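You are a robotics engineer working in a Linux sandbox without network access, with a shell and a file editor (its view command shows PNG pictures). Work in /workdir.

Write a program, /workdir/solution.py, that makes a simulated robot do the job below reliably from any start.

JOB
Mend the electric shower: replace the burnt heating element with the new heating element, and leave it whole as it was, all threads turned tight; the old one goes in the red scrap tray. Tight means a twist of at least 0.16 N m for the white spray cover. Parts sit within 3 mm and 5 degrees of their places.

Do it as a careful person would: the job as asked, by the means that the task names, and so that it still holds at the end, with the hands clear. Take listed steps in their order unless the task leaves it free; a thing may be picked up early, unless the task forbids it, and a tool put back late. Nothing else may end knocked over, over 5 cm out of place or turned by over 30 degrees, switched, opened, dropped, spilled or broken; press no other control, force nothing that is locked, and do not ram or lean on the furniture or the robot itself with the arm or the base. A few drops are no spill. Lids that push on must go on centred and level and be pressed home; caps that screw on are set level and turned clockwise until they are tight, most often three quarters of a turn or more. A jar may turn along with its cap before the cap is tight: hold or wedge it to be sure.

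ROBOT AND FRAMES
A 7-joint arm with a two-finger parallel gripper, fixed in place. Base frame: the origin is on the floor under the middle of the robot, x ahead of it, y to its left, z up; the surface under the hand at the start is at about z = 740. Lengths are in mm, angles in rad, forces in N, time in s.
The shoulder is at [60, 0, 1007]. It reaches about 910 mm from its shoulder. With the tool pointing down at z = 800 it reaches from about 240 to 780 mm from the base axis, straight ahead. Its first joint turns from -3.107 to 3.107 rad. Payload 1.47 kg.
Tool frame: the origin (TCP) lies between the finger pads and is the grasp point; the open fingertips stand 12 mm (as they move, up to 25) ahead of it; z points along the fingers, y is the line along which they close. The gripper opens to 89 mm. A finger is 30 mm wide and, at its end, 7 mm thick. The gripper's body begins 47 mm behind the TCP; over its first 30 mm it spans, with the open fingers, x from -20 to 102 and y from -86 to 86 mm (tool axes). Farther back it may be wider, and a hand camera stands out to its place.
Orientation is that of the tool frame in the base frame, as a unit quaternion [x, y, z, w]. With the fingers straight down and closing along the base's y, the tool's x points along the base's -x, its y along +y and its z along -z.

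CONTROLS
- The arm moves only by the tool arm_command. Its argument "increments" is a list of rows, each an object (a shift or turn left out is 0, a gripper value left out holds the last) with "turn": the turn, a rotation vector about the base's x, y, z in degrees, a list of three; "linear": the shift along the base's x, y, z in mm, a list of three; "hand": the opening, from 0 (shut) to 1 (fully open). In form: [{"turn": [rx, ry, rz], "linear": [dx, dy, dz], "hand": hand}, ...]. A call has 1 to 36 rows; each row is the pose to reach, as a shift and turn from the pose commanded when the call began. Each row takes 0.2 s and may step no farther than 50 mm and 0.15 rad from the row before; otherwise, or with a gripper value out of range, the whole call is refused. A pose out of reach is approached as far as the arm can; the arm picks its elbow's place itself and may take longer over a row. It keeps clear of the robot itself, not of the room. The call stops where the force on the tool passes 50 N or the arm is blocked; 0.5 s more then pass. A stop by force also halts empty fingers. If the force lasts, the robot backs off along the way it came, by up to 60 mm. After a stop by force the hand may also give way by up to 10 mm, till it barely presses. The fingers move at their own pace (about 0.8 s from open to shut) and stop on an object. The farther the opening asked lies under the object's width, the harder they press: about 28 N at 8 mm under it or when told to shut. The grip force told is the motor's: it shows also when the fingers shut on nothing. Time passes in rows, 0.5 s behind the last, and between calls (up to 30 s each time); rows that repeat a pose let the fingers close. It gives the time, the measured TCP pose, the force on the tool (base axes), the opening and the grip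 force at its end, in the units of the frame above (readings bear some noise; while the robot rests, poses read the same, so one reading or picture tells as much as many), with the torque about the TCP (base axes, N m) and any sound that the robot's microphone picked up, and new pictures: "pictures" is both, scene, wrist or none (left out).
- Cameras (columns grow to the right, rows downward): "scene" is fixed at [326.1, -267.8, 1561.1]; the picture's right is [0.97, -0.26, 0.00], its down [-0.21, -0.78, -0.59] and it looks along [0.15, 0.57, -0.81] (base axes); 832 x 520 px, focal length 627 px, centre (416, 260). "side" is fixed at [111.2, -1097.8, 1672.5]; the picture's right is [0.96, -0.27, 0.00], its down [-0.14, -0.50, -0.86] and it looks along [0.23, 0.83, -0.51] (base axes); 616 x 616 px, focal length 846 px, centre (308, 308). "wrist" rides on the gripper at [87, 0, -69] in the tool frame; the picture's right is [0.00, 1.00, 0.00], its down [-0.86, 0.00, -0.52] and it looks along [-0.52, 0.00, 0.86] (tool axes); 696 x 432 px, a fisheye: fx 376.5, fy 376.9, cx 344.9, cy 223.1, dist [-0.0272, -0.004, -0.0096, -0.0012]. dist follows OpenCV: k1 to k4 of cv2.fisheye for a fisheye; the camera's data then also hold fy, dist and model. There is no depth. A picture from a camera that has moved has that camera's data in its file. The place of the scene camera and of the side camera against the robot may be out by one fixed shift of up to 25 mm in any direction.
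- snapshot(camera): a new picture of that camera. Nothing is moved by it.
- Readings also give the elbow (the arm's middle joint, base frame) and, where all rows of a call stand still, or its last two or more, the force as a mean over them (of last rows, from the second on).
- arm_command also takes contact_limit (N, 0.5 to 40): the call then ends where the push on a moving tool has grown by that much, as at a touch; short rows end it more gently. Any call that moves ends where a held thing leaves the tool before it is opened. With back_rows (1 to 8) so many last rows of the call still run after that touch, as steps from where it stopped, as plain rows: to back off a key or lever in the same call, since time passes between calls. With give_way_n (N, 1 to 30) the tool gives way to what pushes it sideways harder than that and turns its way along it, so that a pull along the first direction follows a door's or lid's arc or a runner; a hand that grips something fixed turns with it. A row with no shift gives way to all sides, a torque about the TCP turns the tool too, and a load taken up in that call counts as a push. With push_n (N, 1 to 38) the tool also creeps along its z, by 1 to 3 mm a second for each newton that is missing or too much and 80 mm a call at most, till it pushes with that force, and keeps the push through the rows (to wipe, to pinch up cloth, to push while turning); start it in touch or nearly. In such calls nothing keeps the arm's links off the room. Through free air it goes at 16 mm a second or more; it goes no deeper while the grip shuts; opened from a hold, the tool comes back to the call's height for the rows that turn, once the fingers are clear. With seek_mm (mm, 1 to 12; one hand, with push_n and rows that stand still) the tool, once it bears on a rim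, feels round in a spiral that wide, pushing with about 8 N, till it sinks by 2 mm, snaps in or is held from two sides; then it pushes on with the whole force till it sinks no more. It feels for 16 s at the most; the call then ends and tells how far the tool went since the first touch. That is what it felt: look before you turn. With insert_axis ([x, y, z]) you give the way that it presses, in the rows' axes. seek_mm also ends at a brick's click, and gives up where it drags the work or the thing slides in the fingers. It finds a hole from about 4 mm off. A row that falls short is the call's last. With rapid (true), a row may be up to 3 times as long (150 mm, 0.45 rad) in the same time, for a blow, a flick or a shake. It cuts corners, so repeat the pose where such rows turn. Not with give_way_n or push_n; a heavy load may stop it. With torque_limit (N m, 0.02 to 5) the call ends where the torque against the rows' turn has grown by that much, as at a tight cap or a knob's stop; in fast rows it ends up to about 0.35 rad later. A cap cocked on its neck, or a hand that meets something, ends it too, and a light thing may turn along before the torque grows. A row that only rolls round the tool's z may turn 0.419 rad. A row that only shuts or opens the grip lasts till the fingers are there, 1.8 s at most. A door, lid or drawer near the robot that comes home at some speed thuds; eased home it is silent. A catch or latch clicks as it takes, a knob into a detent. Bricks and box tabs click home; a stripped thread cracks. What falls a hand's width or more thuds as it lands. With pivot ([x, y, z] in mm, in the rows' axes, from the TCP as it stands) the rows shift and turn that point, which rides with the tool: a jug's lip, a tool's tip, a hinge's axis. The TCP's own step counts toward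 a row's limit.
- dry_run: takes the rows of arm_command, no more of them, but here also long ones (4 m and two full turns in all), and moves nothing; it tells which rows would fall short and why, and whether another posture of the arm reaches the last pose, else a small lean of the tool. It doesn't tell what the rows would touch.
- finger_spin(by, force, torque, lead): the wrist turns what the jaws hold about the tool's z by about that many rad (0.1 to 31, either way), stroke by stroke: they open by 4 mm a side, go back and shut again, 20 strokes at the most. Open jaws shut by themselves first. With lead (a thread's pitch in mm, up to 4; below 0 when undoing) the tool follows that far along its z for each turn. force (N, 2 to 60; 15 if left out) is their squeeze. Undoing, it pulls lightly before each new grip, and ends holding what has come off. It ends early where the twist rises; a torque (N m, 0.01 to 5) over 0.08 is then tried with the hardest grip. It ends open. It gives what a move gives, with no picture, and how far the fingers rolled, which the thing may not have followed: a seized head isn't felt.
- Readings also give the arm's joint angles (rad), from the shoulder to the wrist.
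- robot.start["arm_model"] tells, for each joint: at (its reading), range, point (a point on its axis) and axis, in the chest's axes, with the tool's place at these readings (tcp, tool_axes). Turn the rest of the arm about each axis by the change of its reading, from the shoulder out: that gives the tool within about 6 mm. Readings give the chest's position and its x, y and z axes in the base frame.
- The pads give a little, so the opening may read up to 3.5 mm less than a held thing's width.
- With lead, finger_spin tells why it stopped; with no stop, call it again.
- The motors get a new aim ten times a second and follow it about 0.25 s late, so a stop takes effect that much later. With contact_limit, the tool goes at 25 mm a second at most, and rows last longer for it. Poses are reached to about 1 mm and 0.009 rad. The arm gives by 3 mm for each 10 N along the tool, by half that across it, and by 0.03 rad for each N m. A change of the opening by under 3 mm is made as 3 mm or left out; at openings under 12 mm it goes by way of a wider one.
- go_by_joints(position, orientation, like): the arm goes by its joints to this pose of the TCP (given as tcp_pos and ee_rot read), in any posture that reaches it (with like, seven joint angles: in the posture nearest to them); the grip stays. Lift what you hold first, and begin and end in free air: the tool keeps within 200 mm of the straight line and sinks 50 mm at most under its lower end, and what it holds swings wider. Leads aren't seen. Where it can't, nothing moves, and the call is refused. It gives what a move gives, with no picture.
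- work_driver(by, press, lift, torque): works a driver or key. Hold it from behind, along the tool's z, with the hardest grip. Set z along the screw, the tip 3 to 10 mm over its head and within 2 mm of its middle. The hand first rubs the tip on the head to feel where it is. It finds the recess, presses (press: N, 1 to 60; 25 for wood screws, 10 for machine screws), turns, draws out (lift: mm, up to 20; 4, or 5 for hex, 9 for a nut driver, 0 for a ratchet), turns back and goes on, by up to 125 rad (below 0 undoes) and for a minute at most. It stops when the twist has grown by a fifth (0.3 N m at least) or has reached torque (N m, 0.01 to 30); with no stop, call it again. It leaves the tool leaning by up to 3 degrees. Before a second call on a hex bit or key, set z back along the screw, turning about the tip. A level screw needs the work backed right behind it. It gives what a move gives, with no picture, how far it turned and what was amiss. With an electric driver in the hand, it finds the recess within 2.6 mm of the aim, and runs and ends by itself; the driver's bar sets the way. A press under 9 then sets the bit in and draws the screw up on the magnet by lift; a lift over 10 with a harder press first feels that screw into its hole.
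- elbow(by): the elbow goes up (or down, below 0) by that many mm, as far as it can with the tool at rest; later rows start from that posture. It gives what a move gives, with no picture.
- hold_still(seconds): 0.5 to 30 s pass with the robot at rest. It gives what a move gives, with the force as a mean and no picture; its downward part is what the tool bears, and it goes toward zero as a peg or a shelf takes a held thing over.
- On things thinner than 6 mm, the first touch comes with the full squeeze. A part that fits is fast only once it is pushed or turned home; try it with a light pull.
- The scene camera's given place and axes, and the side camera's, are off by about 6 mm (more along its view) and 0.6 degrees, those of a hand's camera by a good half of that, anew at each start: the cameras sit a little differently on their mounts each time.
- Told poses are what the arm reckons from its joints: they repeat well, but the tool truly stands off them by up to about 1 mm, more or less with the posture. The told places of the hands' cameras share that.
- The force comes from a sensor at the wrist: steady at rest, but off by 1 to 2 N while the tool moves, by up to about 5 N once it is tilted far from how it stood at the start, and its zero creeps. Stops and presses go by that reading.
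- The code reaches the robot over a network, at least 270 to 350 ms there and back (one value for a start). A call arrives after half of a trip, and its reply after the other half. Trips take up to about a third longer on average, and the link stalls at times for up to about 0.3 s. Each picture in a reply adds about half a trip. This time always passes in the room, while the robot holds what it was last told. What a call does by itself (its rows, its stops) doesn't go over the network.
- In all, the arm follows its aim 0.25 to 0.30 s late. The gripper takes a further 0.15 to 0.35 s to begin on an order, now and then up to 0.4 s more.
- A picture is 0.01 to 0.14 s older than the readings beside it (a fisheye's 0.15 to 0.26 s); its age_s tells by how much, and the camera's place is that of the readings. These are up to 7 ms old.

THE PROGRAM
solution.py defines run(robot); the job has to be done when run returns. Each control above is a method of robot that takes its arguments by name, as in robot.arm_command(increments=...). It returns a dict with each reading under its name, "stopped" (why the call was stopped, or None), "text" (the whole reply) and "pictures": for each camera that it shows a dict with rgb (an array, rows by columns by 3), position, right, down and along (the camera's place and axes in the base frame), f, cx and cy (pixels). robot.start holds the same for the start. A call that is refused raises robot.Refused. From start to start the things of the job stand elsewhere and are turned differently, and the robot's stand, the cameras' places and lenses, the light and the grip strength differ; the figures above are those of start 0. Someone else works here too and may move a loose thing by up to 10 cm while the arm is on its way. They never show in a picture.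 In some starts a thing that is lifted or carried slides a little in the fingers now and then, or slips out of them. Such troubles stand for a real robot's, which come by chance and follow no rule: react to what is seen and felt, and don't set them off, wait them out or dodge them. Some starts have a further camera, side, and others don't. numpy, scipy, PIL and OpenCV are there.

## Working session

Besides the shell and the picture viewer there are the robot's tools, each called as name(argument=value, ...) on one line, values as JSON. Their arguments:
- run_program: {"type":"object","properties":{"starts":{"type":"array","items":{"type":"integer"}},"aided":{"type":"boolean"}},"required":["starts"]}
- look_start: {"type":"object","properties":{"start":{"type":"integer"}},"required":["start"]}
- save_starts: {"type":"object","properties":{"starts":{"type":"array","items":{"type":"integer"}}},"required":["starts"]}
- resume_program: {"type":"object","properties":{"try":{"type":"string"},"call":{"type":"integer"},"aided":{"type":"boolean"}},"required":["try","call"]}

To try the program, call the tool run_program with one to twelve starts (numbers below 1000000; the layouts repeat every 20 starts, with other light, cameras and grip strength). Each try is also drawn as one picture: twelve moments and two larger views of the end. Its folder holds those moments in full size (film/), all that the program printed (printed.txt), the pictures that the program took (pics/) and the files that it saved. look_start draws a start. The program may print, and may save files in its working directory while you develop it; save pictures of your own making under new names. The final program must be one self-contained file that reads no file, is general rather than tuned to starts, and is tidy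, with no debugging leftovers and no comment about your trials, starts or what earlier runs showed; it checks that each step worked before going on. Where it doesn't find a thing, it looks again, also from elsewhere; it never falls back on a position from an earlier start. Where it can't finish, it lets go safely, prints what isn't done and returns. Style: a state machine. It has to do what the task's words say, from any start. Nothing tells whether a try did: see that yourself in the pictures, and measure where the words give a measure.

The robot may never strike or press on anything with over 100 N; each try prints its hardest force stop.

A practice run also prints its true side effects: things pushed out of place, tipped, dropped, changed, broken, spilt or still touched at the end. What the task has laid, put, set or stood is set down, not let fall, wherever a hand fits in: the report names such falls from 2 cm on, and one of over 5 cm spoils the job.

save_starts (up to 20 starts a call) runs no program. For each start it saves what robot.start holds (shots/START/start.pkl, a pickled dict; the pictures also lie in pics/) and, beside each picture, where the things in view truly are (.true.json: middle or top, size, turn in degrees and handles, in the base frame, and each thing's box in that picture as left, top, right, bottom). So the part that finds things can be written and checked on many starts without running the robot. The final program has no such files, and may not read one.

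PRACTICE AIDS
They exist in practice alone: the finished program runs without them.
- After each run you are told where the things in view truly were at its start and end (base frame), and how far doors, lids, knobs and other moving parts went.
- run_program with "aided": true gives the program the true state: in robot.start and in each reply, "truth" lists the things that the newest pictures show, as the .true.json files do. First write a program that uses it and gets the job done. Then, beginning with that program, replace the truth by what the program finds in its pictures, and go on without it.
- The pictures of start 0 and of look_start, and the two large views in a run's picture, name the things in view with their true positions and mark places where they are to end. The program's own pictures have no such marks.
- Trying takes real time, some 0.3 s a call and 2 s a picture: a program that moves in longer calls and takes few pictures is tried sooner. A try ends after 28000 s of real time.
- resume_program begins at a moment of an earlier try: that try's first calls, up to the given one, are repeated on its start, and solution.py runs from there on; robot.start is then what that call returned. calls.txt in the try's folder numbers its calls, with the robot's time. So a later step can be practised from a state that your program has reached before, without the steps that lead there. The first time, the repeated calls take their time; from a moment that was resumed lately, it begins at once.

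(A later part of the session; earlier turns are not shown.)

run_program(starts=[1,2,5,9,11,12,16,17,18,19], aided=true)

```text
start 1: the program ran to its end; ended at 447 s after 201 calls; force stops 0; side effects: none; picture: runs/040_start1/film.png
truly, at the start (base frame, mm): new heating element middle [618.0, 488.0, 749.0], turned 41.0 degrees; white spray cover middle [570.0, 350.0, 850.0], turned -90.0 degrees; red scrap tray top [441.0, 206.0, 744.0], turned -123.0 degrees
truly, at the end (base frame, mm): new heating element middle [618.0, 488.0, 749.0], turned 41.0 degrees; blue chamber cup middle [312.0, 585.0, 765.0], turned -10.0 degrees; white spray cover middle [320.0, 350.0, 787.0], turned 146.0 degrees; burnt heating element middle [570.0, 350.0, 838.0], turned -90.0 degrees; red scrap tray top [441.0, 206.0, 744.0], turned -123.0 degrees; element board middle [510.0, 540.0, 749.0], turned -90.0 degrees
## drop 1 at [-270.  179.  180.] -> (array([-259.,  235.,   24.]), 90)
!! 1 park: the part has slipped from the fingers (test) | p [300. 530. 860.] op 62 call 113
!! 1 pick: there is no room for the hand with the blue cup | p [316. 614. 888.] op 89 call 132
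!! 1 pick: there is no room for the hand with the blue cup | p [315. 614. 889.] op 89 call 143
!! 1 pick: there is no room for the hand with the blue cup | p [315. 614. 887.] op 89 call 154
!! 1 pick: there is no room for the hand with the blue cup | p [316. 614. 888.] op 89 call 165
!! 1 pick: there is no room for the hand with the blue cup | p [315. 613. 889.] op 89 call 176
!! 1 pick: there is no room for the hand with the blue cup | p [315. 614. 888.] op 89 call 187
!! 1 pick: there is no room for the hand with the blue cup | p [315. 614. 888.] op 89 call 198
Stopped: there is no room for the hand with the blue cup.  Not done: taking the blue cup off; putting the burnt heating element into the scrap tray; plugging the new heating element in; putting the bl

start 2: the program ran to its end; ended at 633 s after 265 calls; force stops 0; side effects: shower cover on the floor; picture: runs/040_start2/film.png
truly, at the start (base frame, mm): new heating element middle [470.0, 303.0, 749.0], turned -178.0 degrees; white spray cover middle [570.0, 250.0, 850.0], turned -90.0 degrees; red scrap tray top [484.0, 68.0, 744.0], turned -55.0 degrees; red scrap tray middle [484.0, 68.0, 754.0], turned -55.0 degrees
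truly, at the end (base frame, mm): new heating element middle [481.0, 273.0, 749.0], turned -146.0 degrees; blue chamber cup middle [570.0, 250.0, 841.0], turned -90.0 degrees; white spray cover middle [-314.0, 701.0, 50.0], turned 81.0 degrees; red scrap tray top [484.0, 68.0, 744.0], turned -55.0 degrees
## drop 0 at [-100.  104.  270.] -> (array([-990.,  565., -674.]), 89)
!! 0 park: the part has slipped from the fingers (test) | p [ 420.  406. 1010.] op 52 call 98
!! 0 pick: the spray cover has moved | p [ 128. -513.  867.] op 89 call 140
!! 0 pick: there is no room for the hand with the spray cover | p [ -30. -559.  987.] op 89 call 155
!! 0 pick: there is no room for the hand with the spray cover | p [-118. -654.  996.] op 89 call 170
!! 0 pick: there is no room for the hand with the spray cover | p [-206. -594.  987.] op 89 call 199
!! 0 pick: the spray cover has moved | p [-121. -656. 1030.] op 89 call 210
!! 0 locate: there is no free way for the hand | p [ 305. -424. 1110.] op 89 call 223
!! 0 locate: there is no free way for the hand | p [ 305. -424. 1110.] op 89 call 236
!! 0 locate: there is no free way for the hand | p [ 305. -424. 1111.] op 89 call 249
!! 0 locate: there is no free way for the hand | p [ 305. -424. 1110.] op 89 call 262
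Stopped: there is no free way for the hand.  Not done: taking the spray cover off; taking the blue cup off; putting the burnt heating element into the scrap tray; plugging the new heating element in;

start 5: the program ran to its end; ended at 750 s after 285 calls; force stops 0; side effects: none; picture: runs/040_start5/film.png
truly, at the start (base frame, mm): new heating element middle [432.0, 463.0, 749.0], turned 164.0 degrees; white spray cover middle [570.0, 250.0, 850.0], turned -90.0 degrees; red scrap tray top [531.0, -6.0, 744.0], turned -58.0 degrees
truly, at the end (base frame, mm): new heating element middle [432.0, 463.0, 749.0], turned 164.0 degrees; blue chamber cup middle [570.0, 250.0, 841.0], turned -90.0 degrees; white spray cover middle [358.0, 303.0, 787.0], turned 149.0 degrees; red scrap tray top [531.0, -6.0, 744.0], turned -58.0 degrees
## drop 0 at [-188.    0.  270.] -> (array([-212.,   53.,   47.]), 0)
!! 0 park: the part has slipped from the fingers (test) | p [ 321.  249. 1010.] op 52 call 99
!! 0 pick: a move fell short: out of reach | p [116. 176. 988.] op 89 call 116
!! 0 locate: a move fell short: out of reach | p [ 13. 158. 984.] op 89 call 126
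!! 0 locate: a move fell short: out of reach | p [-95. -65. 972.] op 89 call 141
!! 0 locate: a move fell short: out of reach | p [ 13. 157. 983.] op 89 call 153
!! 0 locate: a move fell short: out of reach | p [-19. 209. 976.] op 89 call 174
!! 0 locate: a move fell short: out of reach | p [ -5. 215. 985.] op 89 call 193
!! 0 locate: a move fell short: out of reach | p [ 14. 175. 998.] op 89 call 203
!! 0 locate: a move fell short: out of reach | p [-20. 211. 975.] op 89 call 223
!! 0 locate: a move fell short: out of reach | p [ 13. 158. 983.] op 89 call 233
!! 0 locate: a move fell short: out of reach | p [ 13. 158. 983.] op 89 call 243
!! 0 locate: a move fell short: out of reach | p [ 13. 156. 983.] op 89 call 253
!! 0 locate: a move fell short: out of reach | p [-17. 211. 984.] op 89 call 272
!! 0 locate: a move fell short: out of reach | p [ 14. 157. 983.] op 89 call 282
Stopped: a move fell short: out of reach.  Not done: taking the spray cover off; taking the blue cup off; putting the burnt heating element into the scrap tray; plugging the new heating element in; pu

start 9: the program ran to its end; ended at 996 s after 485 calls; force stops 0; side effects: none; picture: runs/040_start9/film.png
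truly, at the start (base frame, mm): new heating element middle [541.0, 152.0, 749.0], turned 85.0 degrees; white spray cover middle [570.0, 50.0, 850.0], turned -90.0 degrees; red scrap tray top [626.0, -150.0, 744.0], turned -75.0 degrees; element board middle [510.0, 240.0, 749.0], turned -90.0 degrees
truly, at the end (base frame, mm): new heating element middle [541.0, 152.0, 749.0], turned 85.0 degrees; blue chamber cup middle [361.0, 350.0, 771.0], turned 80.0 degrees; white spray cover middle [421.0, -170.0, 787.0], turned 173.0 degrees; burnt heating element middle [570.0, 50.0, 838.0], turned -90.0 degrees; red scrap tray top [626.0, -150.0, 744.0], turned -75.0 degrees; element board middle [510.0, 240.0, 749.0], turned -90.0 degrees
## drop 1 at [-195.  171.  211.] -> None
!! 1 park: the part has slipped from the fingers (test) | p [320. 270. 952.] op 62 call 116
!! 1 pick: the blue cup has moved | p [393. 295. 919.] op 89 call 193
!! 1 decide: the blue cup does not get to its place | p [338. 322. 919.] op 89 call 482
Stopped: the blue cup does not get to its place.  Not done: taking the blue cup off; putting the burnt heating element into the scrap tray; plugging the new heating element in; putting the blue cup ba

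start 11: the program ran to its end; ended at 589 s after 254 calls; force stops 0; side effects: none; picture: runs/040_start11/film.png
truly, at the start (base frame, mm): new heating element middle [444.0, 453.0, 749.0], turned 71.0 degrees; white spray cover middle [570.0, 300.0, 850.0], turned -90.0 degrees; red scrap tray top [461.0, 107.0, 744.0], turned -122.0 degrees
truly, at the end (base frame, mm): new heating element middle [444.0, 453.0, 749.0], turned 71.0 degrees; blue chamber cup middle [570.0, 300.0, 841.0], turned -90.0 degrees; white spray cover middle [562.0, 30.0, 787.0], turned -115.0 degrees; red scrap tray top [461.0, 107.0, 744.0], turned -122.0 degrees; red scrap tray middle [461.0, 107.0, 754.0], turned -122.0 degrees
## drop 0 at [  12. -116.  270.] -> (array([  21., -310.,   48.]), 177)
!! 0 park: the part has slipped from the fingers (test) | p [ 588.  106. 1010.] op 52 call 99
!! 0 pick: the spray cover has moved | p [ 593. -121.  871.] op 88 call 121
!! 0 pick: the spray cover has moved | p [ 607. -118.  986.] op 88 call 153
!! 0 pick: the spray cover has moved | p [591. 111. 840.] op 88 call 173
!! 0 pick: the spray cover has moved | p [609. -79. 986.] op 88 call 190
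!! 0 pick: there is no room for the hand with the spray cover | p [574. -79. 986.] op 88 call 208
!! 0 pick: the grip missed the spray cover | p [644. -42. 834.] op 0 call 224
!! 0 pick: the spray cover has moved | p [589. -44. 986.] op 89 call 251
Stopped: the spray cover has moved.  Not done: taking the spray cover off; taking the blue cup off; putting the burnt heating element into the scrap tray; plugging the new heating element in; putting

start 12: the program ran to its end; ended at 907 s after 407 calls; force stops 0; side effects: none; picture: runs/040_start12/film.png
truly, at the start (base frame, mm): new heating element middle [599.0, 438.0, 749.0], turned -119.0 degrees; white spray cover middle [570.0, 250.0, 850.0], turned -90.0 degrees; red scrap tray top [417.0, 95.0, 744.0], turned -122.0 degrees; red scrap tray middle [417.0, 95.0, 754.0], turned -122.0 degrees
truly, at the end (base frame, mm): new heating element middle [570.0, 250.0, 838.0], turned 90.0 degrees; white spray cover middle [570.0, 250.0, 850.0], turned 161.0 degrees; burnt heating element middle [417.0, 96.0, 753.0], turned -47.0 degrees; red scrap tray top [417.0, 95.0, 744.0], turned -123.0 degrees; element board middle [510.0, 440.0, 749.0], turned -90.0 degrees; red scrap tray middle [417.0, 95.0, 754.0], turned -123.0 degrees; leaflet middle [849.0, 430.0, 873.0], turned -82.0 degrees
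## drop 2 at [-46. -51. 190.] -> (array([ -71., -106.,    9.]), 90)
!! 2 scrap: the part has slipped from the fingers (test) | p [477. 148. 950.] op 31 call 131
## drop 4 at [-115.  110.  215.] -> (array([-192.,  260.,   25.]), 90)
!! 4 set_on: the part has slipped from the fingers (test) | p [512. 305. 954.] op 61 call 230
!! 4 park: the part has slipped from the fingers | p [323. 471. 941.] op 22 call 260
The shower is mended.

start 16: the program ran to its end; ended at 4116 s after 1272 calls; force stops 0; side effects: none; picture: runs/040_start16/film.png
truly, at the start (base frame, mm): new heating element middle [437.0, 349.0, 749.0], turned -108.0 degrees; white spray cover middle [570.0, 250.0, 850.0], turned -90.0 degrees; red scrap tray top [505.0, 56.0, 744.0], turned -119.0 degrees; red scrap tray middle [505.0, 56.0, 754.0], turned -119.0 degrees
truly, at the end (base frame, mm): new heating element middle [677.0, 496.0, 752.0], turned 169.0 degrees; blue chamber cup middle [299.0, 550.0, 771.0], turned -90.0 degrees; white spray cover middle [419.0, -130.0, 787.0], turned -26.0 degrees; burnt heating element middle [482.0, 44.0, 753.0], turned 13.0 degrees; red scrap tray top [503.0, 52.0, 744.0], turned -118.0 degrees; red scrap tray middle [503.0, 52.0, 754.0], turned -118.0 degrees; element board middle [510.0, 440.0, 749.0], turned -90.0 degrees
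## drop 2 at [ -75. -205.  110.] -> (array([ -88., -206.,   12.]), 90)
!! 2 scrap: the part has slipped from the fingers (test) | p [500.  46. 831.] op 31 call 124
## drop 3 at [-36.  47. 191.] -> (array([107., 246.,  11.]), 94)
!! 3 plug: the part has slipped from the fingers (test) | p [542. 291. 935.] op 32 call 156
!! 3 locate: the new heating element was not found | p [541. 231. 898.] op 89 call 240
!! 3 locate: the new heating element was not found | p [656. 276. 950.] op 89 call 325
!! 3 locate: the new heating element was not found | p [611. 255. 928.] op 89 call 404
!! 3 locate: the new heating element was not found | p [614. 251. 927.] op 89 call 481
!! 3 locate: the new heating element was not found | p [541. 230. 899.] op 89 call 558
!! 3 locate: the new heating element was not found | p [649. 480. 892.] op 89 call 628
!! 3 locate: the new heating element was not found | p [541. 231. 898.] op 89 call 710
!! 3 locate: the new heating element was not found | p [648. 482. 890.] op 89 call 784
!! 3 locate: the new heating element was not found | p [613. 256. 927.] op 89 call 867
!! 3 locate: the new heating element was not found | p [614. 251. 928.] op 89 call 949
!! 3 locate: the new heating element was not found | p [541. 230. 900.] op 89 call 1035
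!! 3 locate: the new heating element was not found | p [500. 247. 947.] op 89 call 1113
!! 3 locate: the new heating element was not found | p [541. 232. 898.] op 89 call 1193
!! 3 locate: the new heating element was not found | p [541. 232. 900.] op 89 call 1269
Stopped: the new heating element was not found.  Not done: plugging the new heating element in; putting the blue cup back on; screwing the spray cover on tight

start 17: the program ran to its end; ended at 717 s after 319 calls; force stops 0; side effects: none; picture: runs/040_start17/film.png
truly, at the start (base frame, mm): new heating element middle [457.0, 364.0, 749.0], turned -32.0 degrees; white spray cover middle [570.0, 350.0, 850.0], turned -90.0 degrees; red scrap tray top [580.0, 101.0, 744.0], turned -57.0 degrees; red scrap tray middle [580.0, 101.0, 754.0], turned -57.0 degrees
truly, at the end (base frame, mm): new heating element middle [570.0, 350.0, 838.0], turned 90.0 degrees; white spray cover middle [570.0, 350.0, 850.0], turned 151.0 degrees; burnt heating element middle [581.0, 100.0, 753.0], turned -149.0 degrees; red scrap tray top [580.0, 101.0, 744.0], turned -57.0 degrees; element board middle [510.0, 540.0, 749.0], turned -90.0 degrees; red scrap tray middle [580.0, 101.0, 754.0], turned -57.0 degrees; leaflet middle [788.0, 628.0, 873.0], turned -78.0 degrees
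## drop 2 at [ -7. -74. 189.] -> (array([ -81., -102.,    9.]), 90)
!! 2 scrap: the part has slipped from the fingers (test) | p [557. 201. 948.] op 31 call 129
The shower is mended.

start 18: the program ran to its end; ended at 405 s after 192 calls; force stops 0; side effects: none; picture: runs/040_start18/film.png
truly, at the start (base frame, mm): new heating element middle [435.0, 387.0, 749.0], turned -11.0 degrees; white spray cover middle [570.0, 250.0, 850.0], turned -90.0 degrees; red scrap tray top [471.0, 55.0, 744.0], turned -100.0 degrees; red scrap tray middle [471.0, 55.0, 754.0], turned -100.0 degrees
truly, at the end (base frame, mm): new heating element middle [435.0, 387.0, 749.0], turned -11.0 degrees; blue chamber cup middle [570.0, 250.0, 841.0], turned -90.0 degrees; white spray cover middle [294.0, 151.0, 790.0], turned 177.0 degrees; red scrap tray top [469.0, 51.0, 744.0], turned -102.0 degrees
## drop 0 at [-31. -69. 269.] -> (array([-297., -147.,   52.]), 153)
!! 0 park: the part has slipped from the fingers (test) | p [ 507.  112. 1009.] op 52 call 98
!! 0 pick: there is no room for the hand with the spray cover | p [ 380.  144. 1002.] op 89 call 114
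!! 0 pick: there is no room for the hand with the spray cover | p [217. 266. 988.] op 89 call 129
!! 0 locate: a move fell short: out of reach | p [ -2. 227. 988.] op 89 call 135
!! 0 locate: a move fell short: out of reach | p [ -1. 227. 988.] op 89 call 141
!! 0 locate: a move fell short: out of reach | p [ -1. 228. 988.] op 89 call 147
!! 0 locate: a move fell short: out of reach | p [ -0. 228. 988.] op 89 call 153
!! 0 locate: a move fell short: out of reach | p [ -2. 227. 988.] op 89 call 159
!! 0 locate: a move fell short: out of reach | p [ -1. 228. 988.] op 89 call 165
!! 0 locate: a move fell short: out of reach | p [ -1. 228. 988.] op 89 call 171
!! 0 locate: a move fell short: out of reach | p [ -1. 228. 988.] op 89 call 177
!! 0 locate: a move fell short: out of reach | p [ -1. 228. 988.] op 89 call 183
!! 0 locate: a move fell short: out of reach | p [ -1. 228. 988.] op 89 call 189
Stopped: a move fell short: out of reach.  Not done: taking the spray cover off; taking the blue cup off; putting the burnt heating element into the scrap tray; plugging the new heating element in; pu

start 19: the program ran to its end; ended at 1681 s after 715 calls; force stops 0; side effects: none; picture: runs/040_start19/film.png
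truly, at the start (base frame, mm): new heating element middle [464.0, 341.0, 749.0], turned -61.0 degrees; white spray cover middle [570.0, 250.0, 850.0], turned -90.0 degrees; red scrap tray top [425.0, 50.0, 744.0], turned -110.0 degrees; red scrap tray middle [425.0, 50.0, 754.0], turned -110.0 degrees
truly, at the end (base frame, mm): new heating element middle [570.0, 250.0, 838.0], turned -88.0 degrees; blue chamber cup middle [984.0, -51.0, 765.0], turned 180.0 degrees; white spray cover middle [634.0, -228.0, 787.0], turned 91.0 degrees; burnt heating element middle [414.0, 58.0, 753.0], turned 113.0 degrees; red scrap tray top [426.0, 54.0, 744.0], turned -110.0 degrees; red scrap tray middle [426.0, 54.0, 754.0], turned -110.0 degrees
## drop 0 at [  4. -30. 269.] -> (array([  64., -478.,   46.]), 0)
!! 0 park: the part has slipped from the fingers (test) | p [ 581.  160. 1010.] op 52 call 94
## drop 1 at [  30. -240.   90.] -> (array([ -14., -231.,   30.]), 0)
!! 1 park: the part has slipped from the fingers (test) | p [600.  10. 832.] op 62 call 128
## drop 2 at [-134. -191.  144.] -> (array([-156., -192.,   12.]), 90)
!! 2 scrap: the part has slipped from the fingers (test) | p [434.  61. 864.] op 32 call 156
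## drop 3 at [-136.   71.  177.] -> (array([-115.,   79.,    8.]), 90)
!! 3 plug: the part has slipped from the fingers (test) | p [445. 319. 917.] op 32 call 209
!! 3 park: the part has slipped from the fingers | p [464. 321. 814.] op 0 call 229
## drop 4 at [  -7. -115.  215.] -> (array([ 244., -315.,   24.]), 90)
!! 4 set_on: the part has slipped from the fingers (test) | p [567. 211. 956.] op 62 call 322
!! 4 locate: a place cannot be looked at | p [774. -54. 890.] op 88 call 350
!! 4 locate: a place cannot be looked at | p [778. -56. 890.] op 88 call 376
!! 4 locate: a place cannot be looked at | p [775. -78. 890.] op 88 call 406
!! 4 locate: a place cannot be looked at | p [780. -61. 889.] op 88 call 432
!! 4 locate: a place cannot be looked at | p [777. -79. 890.] op 88 call 461
!! 4 locate: a place cannot be looked at | p [776. -78. 890.] op 88 call 490
!! 4 locate: a place cannot be looked at | p [776. -61. 890.] op 88 call 516
!! 4 locate: a place cannot be looked at | p [773. -73. 890.] op 88 call 546
!! 4 locate: a place cannot be looked at | p [782. -60. 890.] op 88 call 572
!! 4 locate: a place cannot be looked at | p [778. -80. 890.] op 88 call 602
!! 4 locate: a place cannot be looked at | p [780. -60. 890.] op 88 call 628
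!! 4 locate: a place cannot be looked at | p [773. -73. 891.] op 88 call 657
!! 4 locate: a place cannot be looked at | p [780. -62. 890.] op 88 call 686
!! 4 locate: a place cannot be looked at | p [773. -71. 890.] op 88 call 712
Stopped: a place cannot be looked at.  Not done: putting the blue cup back on; screwing the spray cover on tight
```

```bash
cd /workdir/runs; for s in 5 1; do echo "---- $s"; sed -n '/## drop/,$p' 040_start$s/log.txt | cut -c1-170 | head -24; done
```

```text
---- 5
## drop 0 at [-188.    0.  270.] -> (array([-212.,   53.,   47.]), 0)
!! 0 park: the part has slipped from the fingers (test) | p [ 321.  249. 1010.] op 52 call 99
   q [ 0.63 -0.39  0.12  2.3   0.05  1.24  0.72] ['park', 'travel', '_drop_trace']
    : [4.2, -33.1, 1298.0] | joints allow a turn about the tool's z of: [2.618, -4.887] | 
== recover spray t=240 call 99
   release spray cover [ 320.6  249.2 1009.8] T 0.01
== locate spray t=246 call 102
   recognise 16 spray cover None truth ([358.0, 303.0, 787.0], 149.0, 0) agree [0.5]
   recognise 16 spray cover at [189.4 226.5 886.2] tilt 136.5 err [-168.6  -76.5   99.2] (yaw 149.0 tilt 0) agree [0.88]
   recognise 19 spray cover None truth ([358.0, 303.0, 787.0], 149.0, 0) agree [0.57]
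   recognise 19 spray cover at [101.5 175.3 873.8] tilt 110.3 err [-256.5 -127.7   86.8] (yaw 149.0 tilt 0) agree [0.89]
== pick spray t=275 call 115
   grasp [ 44.77 161.02 861.41] pitch 55 heading 14 58 40.0 cost 2.2  
!! 0 pick: a move fell short: out of reach | p [116. 176. 988.] op 89 call 116
   q [ 1.02 -1.49  0.68  2.87  0.16  1.45  1.21] ['pick', 'approach', 'travel', '_drop_trace', 'trace']
    : [-119.0, -229.1, 1071.0] | out of reach, approached as far as the arm can: row 3 (row 3: the arm would meet the robot's body; short by 12.0 mm and 0.052 rad) | join
== recover spray t=281 call 116
   release spray cover [116.  175.5 988. ] T 0.03
== locate spray t=286 call 119
   recognise 22 spray cover None truth ([358.0, 303.0, 787.0], 149.0, 0) agree [0.69]
   recognise 22 spray cover at [  3.3 106.7 866.2] tilt 105.7 err [-354.7 -196.3   79.2] (yaw 149.0 tilt 0) agree [0.91]
!! 0 locate: a move fell short: out of reach | p [ 13. 158. 984.] op 89 call 126
   q [ 1.61 -1.23  0.15  2.8   0.14  1.56  0.06] ['locate', 'find', 'examine', 'look_at', 'travel', '_drop_trace', 'trace']
    : [62.0, -259.1, 1154.0] | out of reach, approached as far as the arm can: row 11 (row 11: the arm would meet the robot's body; short by 15.0 mm and 0.14 rad) | joint
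---- 1
## drop 1 at [-270.  179.  180.] -> (array([-259.,  235.,   24.]), 90)
!! 1 park: the part has slipped from the fingers (test) | p [300. 530. 860.] op 62 call 113
   q [ 0.96  0.49  0.22  1.71 -0.12  0.96  1.22] ['park', 'travel', '_drop_trace']
    : [156.1, 156.2, 1242.0] | joints allow a turn about the tool's z of: [2.094, -4.712] | 
== recover blue t=277 call 113
   release blue cup [300.2 529.5 860.4] T -0.01
== locate blue t=283 call 116
   measure 17 blue cup at [311.9 585.9 765.3] tilt 90.0 err [-0.1  0.9  0.3] (yaw -10.0 tilt 90) agree [0.92]
   recognise 17 blue cup at [311.9 585.9 765.3] tilt 90.0 err [-0.1  0.9  0.3] (yaw -10.0 tilt 90) agree [0.92]
   uneven 0.080 20 face tilt 90
   measure 21 blue cup at [312.  585.6 765.3] tilt 90.0 err [-0.   0.6  0.3] (yaw -10.0 tilt 90) agree [0.91]
   recognise 21 blue cup at [312.  585.6 765.3] tilt 90.0 err [-0.   0.6  0.3] (yaw -10.0 tilt 90) agree [0.91]
   uneven 0.062 24 face tilt 90
== pick blue t=316 call 132
!! 1 pick: there is no room for the hand with the blue cup | p [316. 614. 888.] op 89 call 132
   q [ 0.81  0.59  0.43  1.6  -0.23  0.73 -0.13] ['pick', 'approach', '<lambda>', 'best']
== recover blue t=316 call 132
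   release blue cup [316.2 613.8 888.2] T 0.01
== locate blue t=321 call 135
   measure 25 blue cup at [312.1 585.8 765.3] tilt 90.0 err [0.1 0.8 0.3] (yaw -10.0 tilt 90) agree [0.91]
   recognise 25 blue cup at [312.1 585.8 765.3] tilt 90.0 err [0.1 0.8 0.3] (yaw -10.0 tilt 90) agree [0.91]
   uneven 0.059 28 face tilt 90
== pick blue t=337 call 143
!! 1 pick: there is no room for the hand with the blue cup | p [315. 614. 889.] op 89 call 143
```

```bash
cd /workdir/runs; for s in 9; do echo "---- $s"; sed -n '/## drop/,$p' 040_start$s/log.txt | cut -c1-170 | head -52; done
```

```text
---- 9
## drop 1 at [-195.  171.  211.] -> None
!! 1 park: the part has slipped from the fingers (test) | p [320. 270. 952.] op 62 call 116
   q [ 0.99 -0.31 -0.17  2.4  -0.07  1.04  0.86] ['park', 'travel', '_drop_trace']
    : [46.0, -37.9, 1302.0] | joints allow a turn about the tool's z of: [2.269, -4.712] | 
== recover blue t=279 call 116
   release blue cup [319.8 270.  951.6] T 0.0
== locate blue t=285 call 119
   UNWIND [374.3 219.  888. ] [ 2.03 -0.9  -1.65  2.25 -0.14  1.14 -1.8 ]
   unwound [ 0.58  0.05  0.03  1.57 -0.01  1.52  0.  ]
   recognise 17 blue cup None truth None agree [0.7  0.27]
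   measure 23 blue cup at [410.7  57.1 771.6] tilt 0.0 agree [0.92]
   recognise 23 blue cup at [410.7  57.1 771.6] tilt 0.0 agree [0.92]
   uneven 0.490 26 face tilt 0
== pick blue t=338 call 144
   grasp [405.45  51.9  774.62] pitch 55 heading 45 74 50 cost 5.1  
   measure 27 blue cup at [411.   56.8 771.6] tilt 180.0 agree [0.89]
   grasp [405.82  51.53 774.62] pitch 55 heading 45 74 50 cost 5.1  
   shut 49.2 gf 28.1 p [405.1  52.  774.5]
== park blue t=352 call 151
   parking [360.  350.  740.6] heading 0 pitch 55
   UNWIND [405.2  51.8 814.7] [ 1.25 -0.9  -1.98  3.04 -0.55 -0.28 -1.14]
   unwound [ 0.19  0.06 -0.05  1.56  0.01  1.52 -0.  ]
   in hand True 28 [ 4.57 -0.    5.44] pitch -35.0 at [359.1 350.1 809.4] tilt 179.7 err [-0.9  0.1  4.4] (yaw 76.0 tilt 180) [0.99]
   touch 3.7 [352.2 350.5 774.7] F [-0.4 -0.2 -0.7]
   release blue cup [352.2 350.5 774.7] T 0.0
== locate blue t=377 call 161
   measure 29 blue cup at [360.3 350.5 771.6] tilt 0.0 agree [0.9]
   recognise 29 blue cup at [360.3 350.5 771.6] tilt 0.0 agree [0.9]
   UNWIND [398.7 335.  902.8] [ 1.84  0.21 -1.1   2.11  0.22  0.95  0.98]
   unwound [ 0.83  0.06 -0.05  1.56  0.01  1.52 -0.01]
   uneven 0.400 32 face tilt 0
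== pick blue t=399 call 172
   grasp [352.97 350.52 774.62] pitch 55 heading 0 74 50 cost 5.0  
   measure 33 blue cup None truth ([420.0, 320.0, 771.0], 81.0, 180) agree [0.1]
   UNWIND [339.9 387.9 902.8] [ 1.95  0.19 -1.04  2.11  0.21  0.94 -1.29]
   unwound [ 0.96  0.06 -0.01  1.56  0.01  1.52 -0.  ]
   measure 34 blue cup at [420.3 319.9 771.6] tilt 0.0 err [ 0.3 -0.1  0.6] (yaw 81.0 tilt 180) agree [0.91]
   recognise 34 blue cup at [420.3 319.9 771.6] tilt 0.0 err [ 0.3 -0.1  0.6] (yaw 81.0 tilt 180) agree [0.91]
   uneven 0.429 37 face tilt 0
   measure 38 blue cup at [420.4 320.  771.6] tilt 0.0 err [ 0.4 -0.   0.6] (yaw 81.0 tilt 180) agree [0.91]
   recognise 38 blue cup at [420.4 320.  771.6] tilt 0.0 err [ 0.4 -0.   0.6] (yaw 81.0 tilt 180) agree [0.91]
   uneven 0.416 41 face tilt 0
!! 1 pick: the blue cup has moved | p [393. 295. 919.] op 89 call 193
   q [ 1.41 -0.35 -0.79  2.66 -0.78  0.24  0.57] ['pick', 'approach']
== recover blue t=442 call 193
   release blue cup [392.7 294.6 919.2] T 0.04
== locate blue t=446 call 196
   UNWIND [405.4 359.5 902.6] [ 2.8  -0.47 -1.87  2.01 -0.53  1.05 -0.76]
   unwound [ 0.82  0.06 -0.02  1.56  0.    1.53  0.  ]
   measure 42 blue cup at [420.4 319.8 771.6] tilt 0.0 err [ 0.4 -0.2  0.6] (yaw 81.0 tilt 180) agree [0.91]
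   recognise 42 blue cup at [420.4 319.8 771.6] tilt 0.0 err [ 0.4 -0.2  0.6] (yaw 81.0 tilt 180) agree [0.91]
   uneven 0.453 45 face tilt 0
```

```bash
cd /workdir/dev; R=/workdir/runs; sed -n '/## drop 3/,$p' $R/040_start16/log.txt | cut -c1-150 | head -24; ls $R/040_start16 | sed -n 30,50p | tr '\n' ' '; python3 mont.py $R/040_start5/01[678]_*.pkl $R/040_start16/03[456]_*.pkl -c 3 -s 0.75
```

```text
## drop 3 at [-36.  47. 191.] -> (array([107., 246.,  11.]), 94)
!! 3 plug: the part has slipped from the fingers (test) | p [542. 291. 935.] op 32 call 156
   q [ 0.89  0.11 -0.29  2.19 -0.78  0.45 -1.73] ['plug', 'travel', '_drop_trace']
    : [123.0, 53.0, 1293.0] | joints allow a turn about the tool's z of: [4.887, -1.222] | 
== recover new t=375 call 156
   release new heating element [542.4 290.9 934.9] T 0.03
== locate new t=381 call 159
   recognise 26 new heating element None truth ([677.0, 496.0, 752.0], 169.0, 94) agree [0.17 0.  ]
   recognise 32 new heating element None truth ([677.0, 496.0, 752.0], 169.0, 94) agree [0.61 0.  ]
   recognise 35 new heating element None truth ([677.0, 496.0, 752.0], 169.0, 94) agree [0.52 0.  ]
   recognise 38 new heating element None truth ([677.0, 496.0, 752.0], 169.0, 94) agree [0.49 0.04]
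   UNWIND [517.9 227.  944.9] [ 1.46 -0.19 -1.03  2.44 -0.44  0.28  0.32]
   unwound [ 0.55  0.05 -0.1   1.57  0.01  1.52 -0.01]
   recognise 41 new heating element None truth ([677.0, 496.0, 752.0], 169.0, 94) agree [0.66 0.  ]
   holes [-0.06  0.62  0.  ]
   socket empty True
   recognise 45 new heating element None truth ([677.0, 496.0, 752.0], 169.0, 94) agree [0.77 0.  ]
   recognise 51 new heating element None truth ([677.0, 496.0, 752.0], 169.0, 94) agree [0.47 0.06]
   UNWIND [649.6 482.  890.6] [ 1.33  1.07 -1.    1.25  0.88  0.75  0.01]
   unwound [ 0.71  0.06 -0.02  1.56  0.    1.53 -0.  ]
   recognise 54 new heating element None truth ([677.0, 496.0, 752.0], 169.0, 94) agree [0.2  0.11]
   recognise 57 new heating element None truth ([677.0, 496.0, 752.0], 169.0, 94) agree [0.12 0.03]
   holes [-0.27  0.01  0.  ]
   socket empty True
029_locate-sweep.pkl 030_locate-sweep.pkl 031_locate-sweep.pkl 032_locate-examine.pkl 033_locate-examine.pkl 034_locate-examine.pkl 035_locate-examine.pkl 036_locate-examine.pkl 037_locate-examine.pkl 038_locate-examine.pkl 039_locate-examine.pkl 040_locate-examine.pkl 041_locate-examine.pkl 042_locate-examine.pkl 043_locate-examine.pkl 044_locate-socket_is_empty.pkl 045_locate-examine.pkl 046_locate-examine.pkl 047_locate-examine.pkl 048_locate-sweep.pkl 049_locate-sweep.pkl 
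```

View /workdir/tmp/a.png

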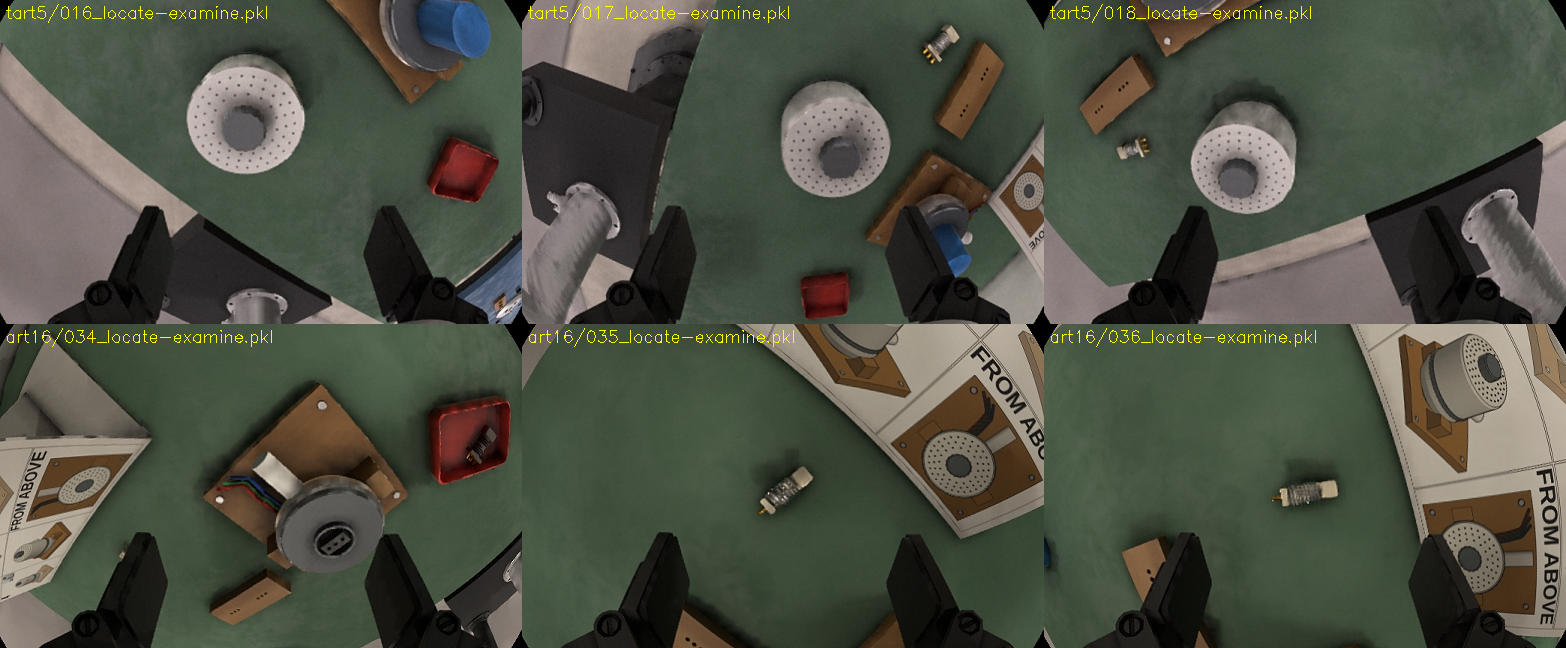

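```bash
cd /workdir/dev; ls -la . src; wc -l src/*.py; cat build.sh; cat drops.py; cat sum.sh
```

```text
.:
total 276
drwxr-xr-x 4 agent agent  4096 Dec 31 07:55 .
drwxr-xr-x 8 agent agent  4096 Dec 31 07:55 ..
-rwxr-xr-x 1 agent agent   333 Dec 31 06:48 build.sh
-rw-r--r-- 1 agent agent  1020 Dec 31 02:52 c1.py
-rw-r--r-- 1 agent agent   492 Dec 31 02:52 c2.py
-rw-r--r-- 1 agent agent   863 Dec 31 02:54 c3.py
-rw-r--r-- 1 agent agent  1926 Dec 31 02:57 c4.py
-rw-r--r-- 1 agent agent  1608 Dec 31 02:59 c5.py
-rw-r--r-- 1 agent agent   661 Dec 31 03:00 c6.py
-rw-r--r-- 1 agent agent  3061 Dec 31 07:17 c7.py
-rw-r--r-- 1 agent agent     7 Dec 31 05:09 d0.py
-rw-r--r-- 1 agent agent  2501 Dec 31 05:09 d1.py
-rw-r--r-- 1 agent agent  8724 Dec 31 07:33 debug.py
-rw-r--r-- 1 agent agent  5074 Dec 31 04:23 debug2.py
-rw-r--r-- 1 agent agent  1007 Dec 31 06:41 debug_v1.py
-rw-r--r-- 1 agent agent    69 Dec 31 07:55 drops.py
-rw-r--r-- 1 agent agent  1074 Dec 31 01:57 e1.py
-rw-r--r-- 1 agent agent   335 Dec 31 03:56 e10.py
-rw-r--r-- 1 agent agent  1723 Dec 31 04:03 e11.py
-rw-r--r-- 1 agent agent   412 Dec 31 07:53 e12.py
-rw-r--r-- 1 agent agent   749 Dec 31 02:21 e2.py
-rw-r--r-- 1 agent agent  2024 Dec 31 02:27 e3.py
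-rw-r--r-- 1 agent agent  1594 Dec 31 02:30 e4.py
-rw-r--r-- 1 agent agent   841 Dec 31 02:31 e5.py
-rw-r--r-- 1 agent agent  1734 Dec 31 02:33 e6.py
-rw-r--r-- 1 agent agent  1418 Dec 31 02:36 e7.py
-rw-r--r-- 1 agent agent  1953 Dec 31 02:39 e8.py
-rw-r--r-- 1 agent agent   980 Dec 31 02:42 e9.py
-rw-r--r-- 1 agent agent   151 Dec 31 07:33 ed.py
-rw-r--r-- 1 agent agent  4709 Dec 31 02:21 explib.py
-rw-r--r-- 1 agent agent   176 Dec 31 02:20 fix6.npy
-rw-r--r-- 1 agent agent  1062 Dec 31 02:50 g1.py
-rw-r--r-- 1 agent agent  3511 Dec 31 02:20 geo.py
-rw-r--r-- 1 agent agent   552 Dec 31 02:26 ik1.py
-rw-r--r-- 1 agent agent   516 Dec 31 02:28 ik2.py
-rw-r--r-- 1 agent agent   556 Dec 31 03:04 k1.py
-rw-r--r-- 1 agent agent   427 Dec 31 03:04 k2.py
-rw-r--r-- 1 agent agent   231 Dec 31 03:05 k3.py
-rw-r--r-- 1 agent agent  1168 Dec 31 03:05 k4.py
-rw-r--r-- 1 agent agent   489 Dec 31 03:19 k5.py
-rw-r--r-- 1 agent agent 11603 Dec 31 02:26 layouts.pkl
-rw-r--r-- 1 agent agent   459 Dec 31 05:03 m1.py
-rw-r--r-- 1 agent agent  1306 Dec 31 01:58 mont.py
-rw-r--r-- 1 agent agent  1814 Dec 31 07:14 off.py
-rw-r--r-- 1 agent agent   974 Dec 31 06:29 p1.py
-rw-r--r-- 1 agent agent   583 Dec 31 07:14 q1.py
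-rw-r--r-- 1 agent agent   684 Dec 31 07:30 q2.py
-rw-r--r-- 1 agent agent   919 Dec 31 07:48 q3.py
-rw-r--r-- 1 agent agent   924 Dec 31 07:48 q4.py
-rw-r--r-- 1 agent agent  2280 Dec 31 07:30 r1.py
-rwxr-xr-x 1 agent agent   210 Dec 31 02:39 show.sh
drwxr-xr-x 2 agent agent  4096 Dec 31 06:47 src
drwxr-xr-x 2 agent agent  4096 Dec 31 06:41 src_v1
-rwxr-xr-x 1 agent agent   205 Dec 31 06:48 sum.sh
-rw-r--r-- 1 agent agent   575 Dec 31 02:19 t1.py
-rw-r--r-- 1 agent agent  1945 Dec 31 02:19 t2.py
-rw-r--r-- 1 agent agent  1233 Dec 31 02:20 t3.py
-rw-r--r-- 1 agent agent   292 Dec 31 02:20 t4.py
-rw-r--r-- 1 agent agent   428 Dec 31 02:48 t5.py
-rw-r--r-- 1 agent agent   877 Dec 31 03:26 v1.py
-rw-r--r-- 1 agent agent   459 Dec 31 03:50 v2.py
-rw-r--r-- 1 agent agent   923 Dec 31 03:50 v3.py
-rw-r--r-- 1 agent agent   930 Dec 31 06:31 x1.py

src:
total 104
drwxr-xr-x 2 agent agent  4096 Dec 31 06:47 .
drwxr-xr-x 4 agent agent  4096 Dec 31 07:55 ..
-rw-r--r-- 1 agent agent  3710 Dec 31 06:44 10_base.py
-rw-r--r-- 1 agent agent  8523 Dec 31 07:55 20_arm.py
-rw-r--r-- 1 agent agent  5721 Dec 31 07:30 30_camera.py
-rw-r--r-- 1 agent agent 19667 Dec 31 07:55 40_vision.py
-rw-r--r-- 1 agent agent  9542 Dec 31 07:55 50_plan.py
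-rw-r--r-- 1 agent agent  6370 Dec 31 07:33 55_scout.py
-rw-r--r-- 1 agent agent  4227 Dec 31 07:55 58_grip.py
-rw-r--r-- 1 agent agent 21235 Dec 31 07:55 60_job.py
  120 src/10_base.py
  194 src/20_arm.py
  136 src/30_camera.py
  356 src/40_vision.py
  183 src/50_plan.py
  122 src/55_scout.py
   78 src/58_grip.py
  455 src/60_job.py
 1644 total
#!/bin/bash
# build.sh final | dev | <experiment files...>
cd /workdir/dev
if [ "$1" = final ]; then cat src/*.py > ../solution.py
elif [ "$1" = dev ]; then cat src/*.py debug.py > ../solution.py
else cat src/*.py debug.py "$@" > ../solution.py; fi
python3 -m py_compile ../solution.py && wc -l ../solution.py; rm -rf ../__pycache__
DROPS.update({0:0.6,1:0.6,2:0.6,3:0.6,4:0.6,5:0.6,'range':(20,420)})
#!/bin/bash
# summary of the logs of a batch
for r in /workdir/runs/$1_*; do echo "-- $(basename $r) $(grep '^==' $r/log.txt | tail -1)"; grep -E "${2:-^!!|##|UNWIND}" $r/log.txt | cut -c1-${3:-170}; done
```

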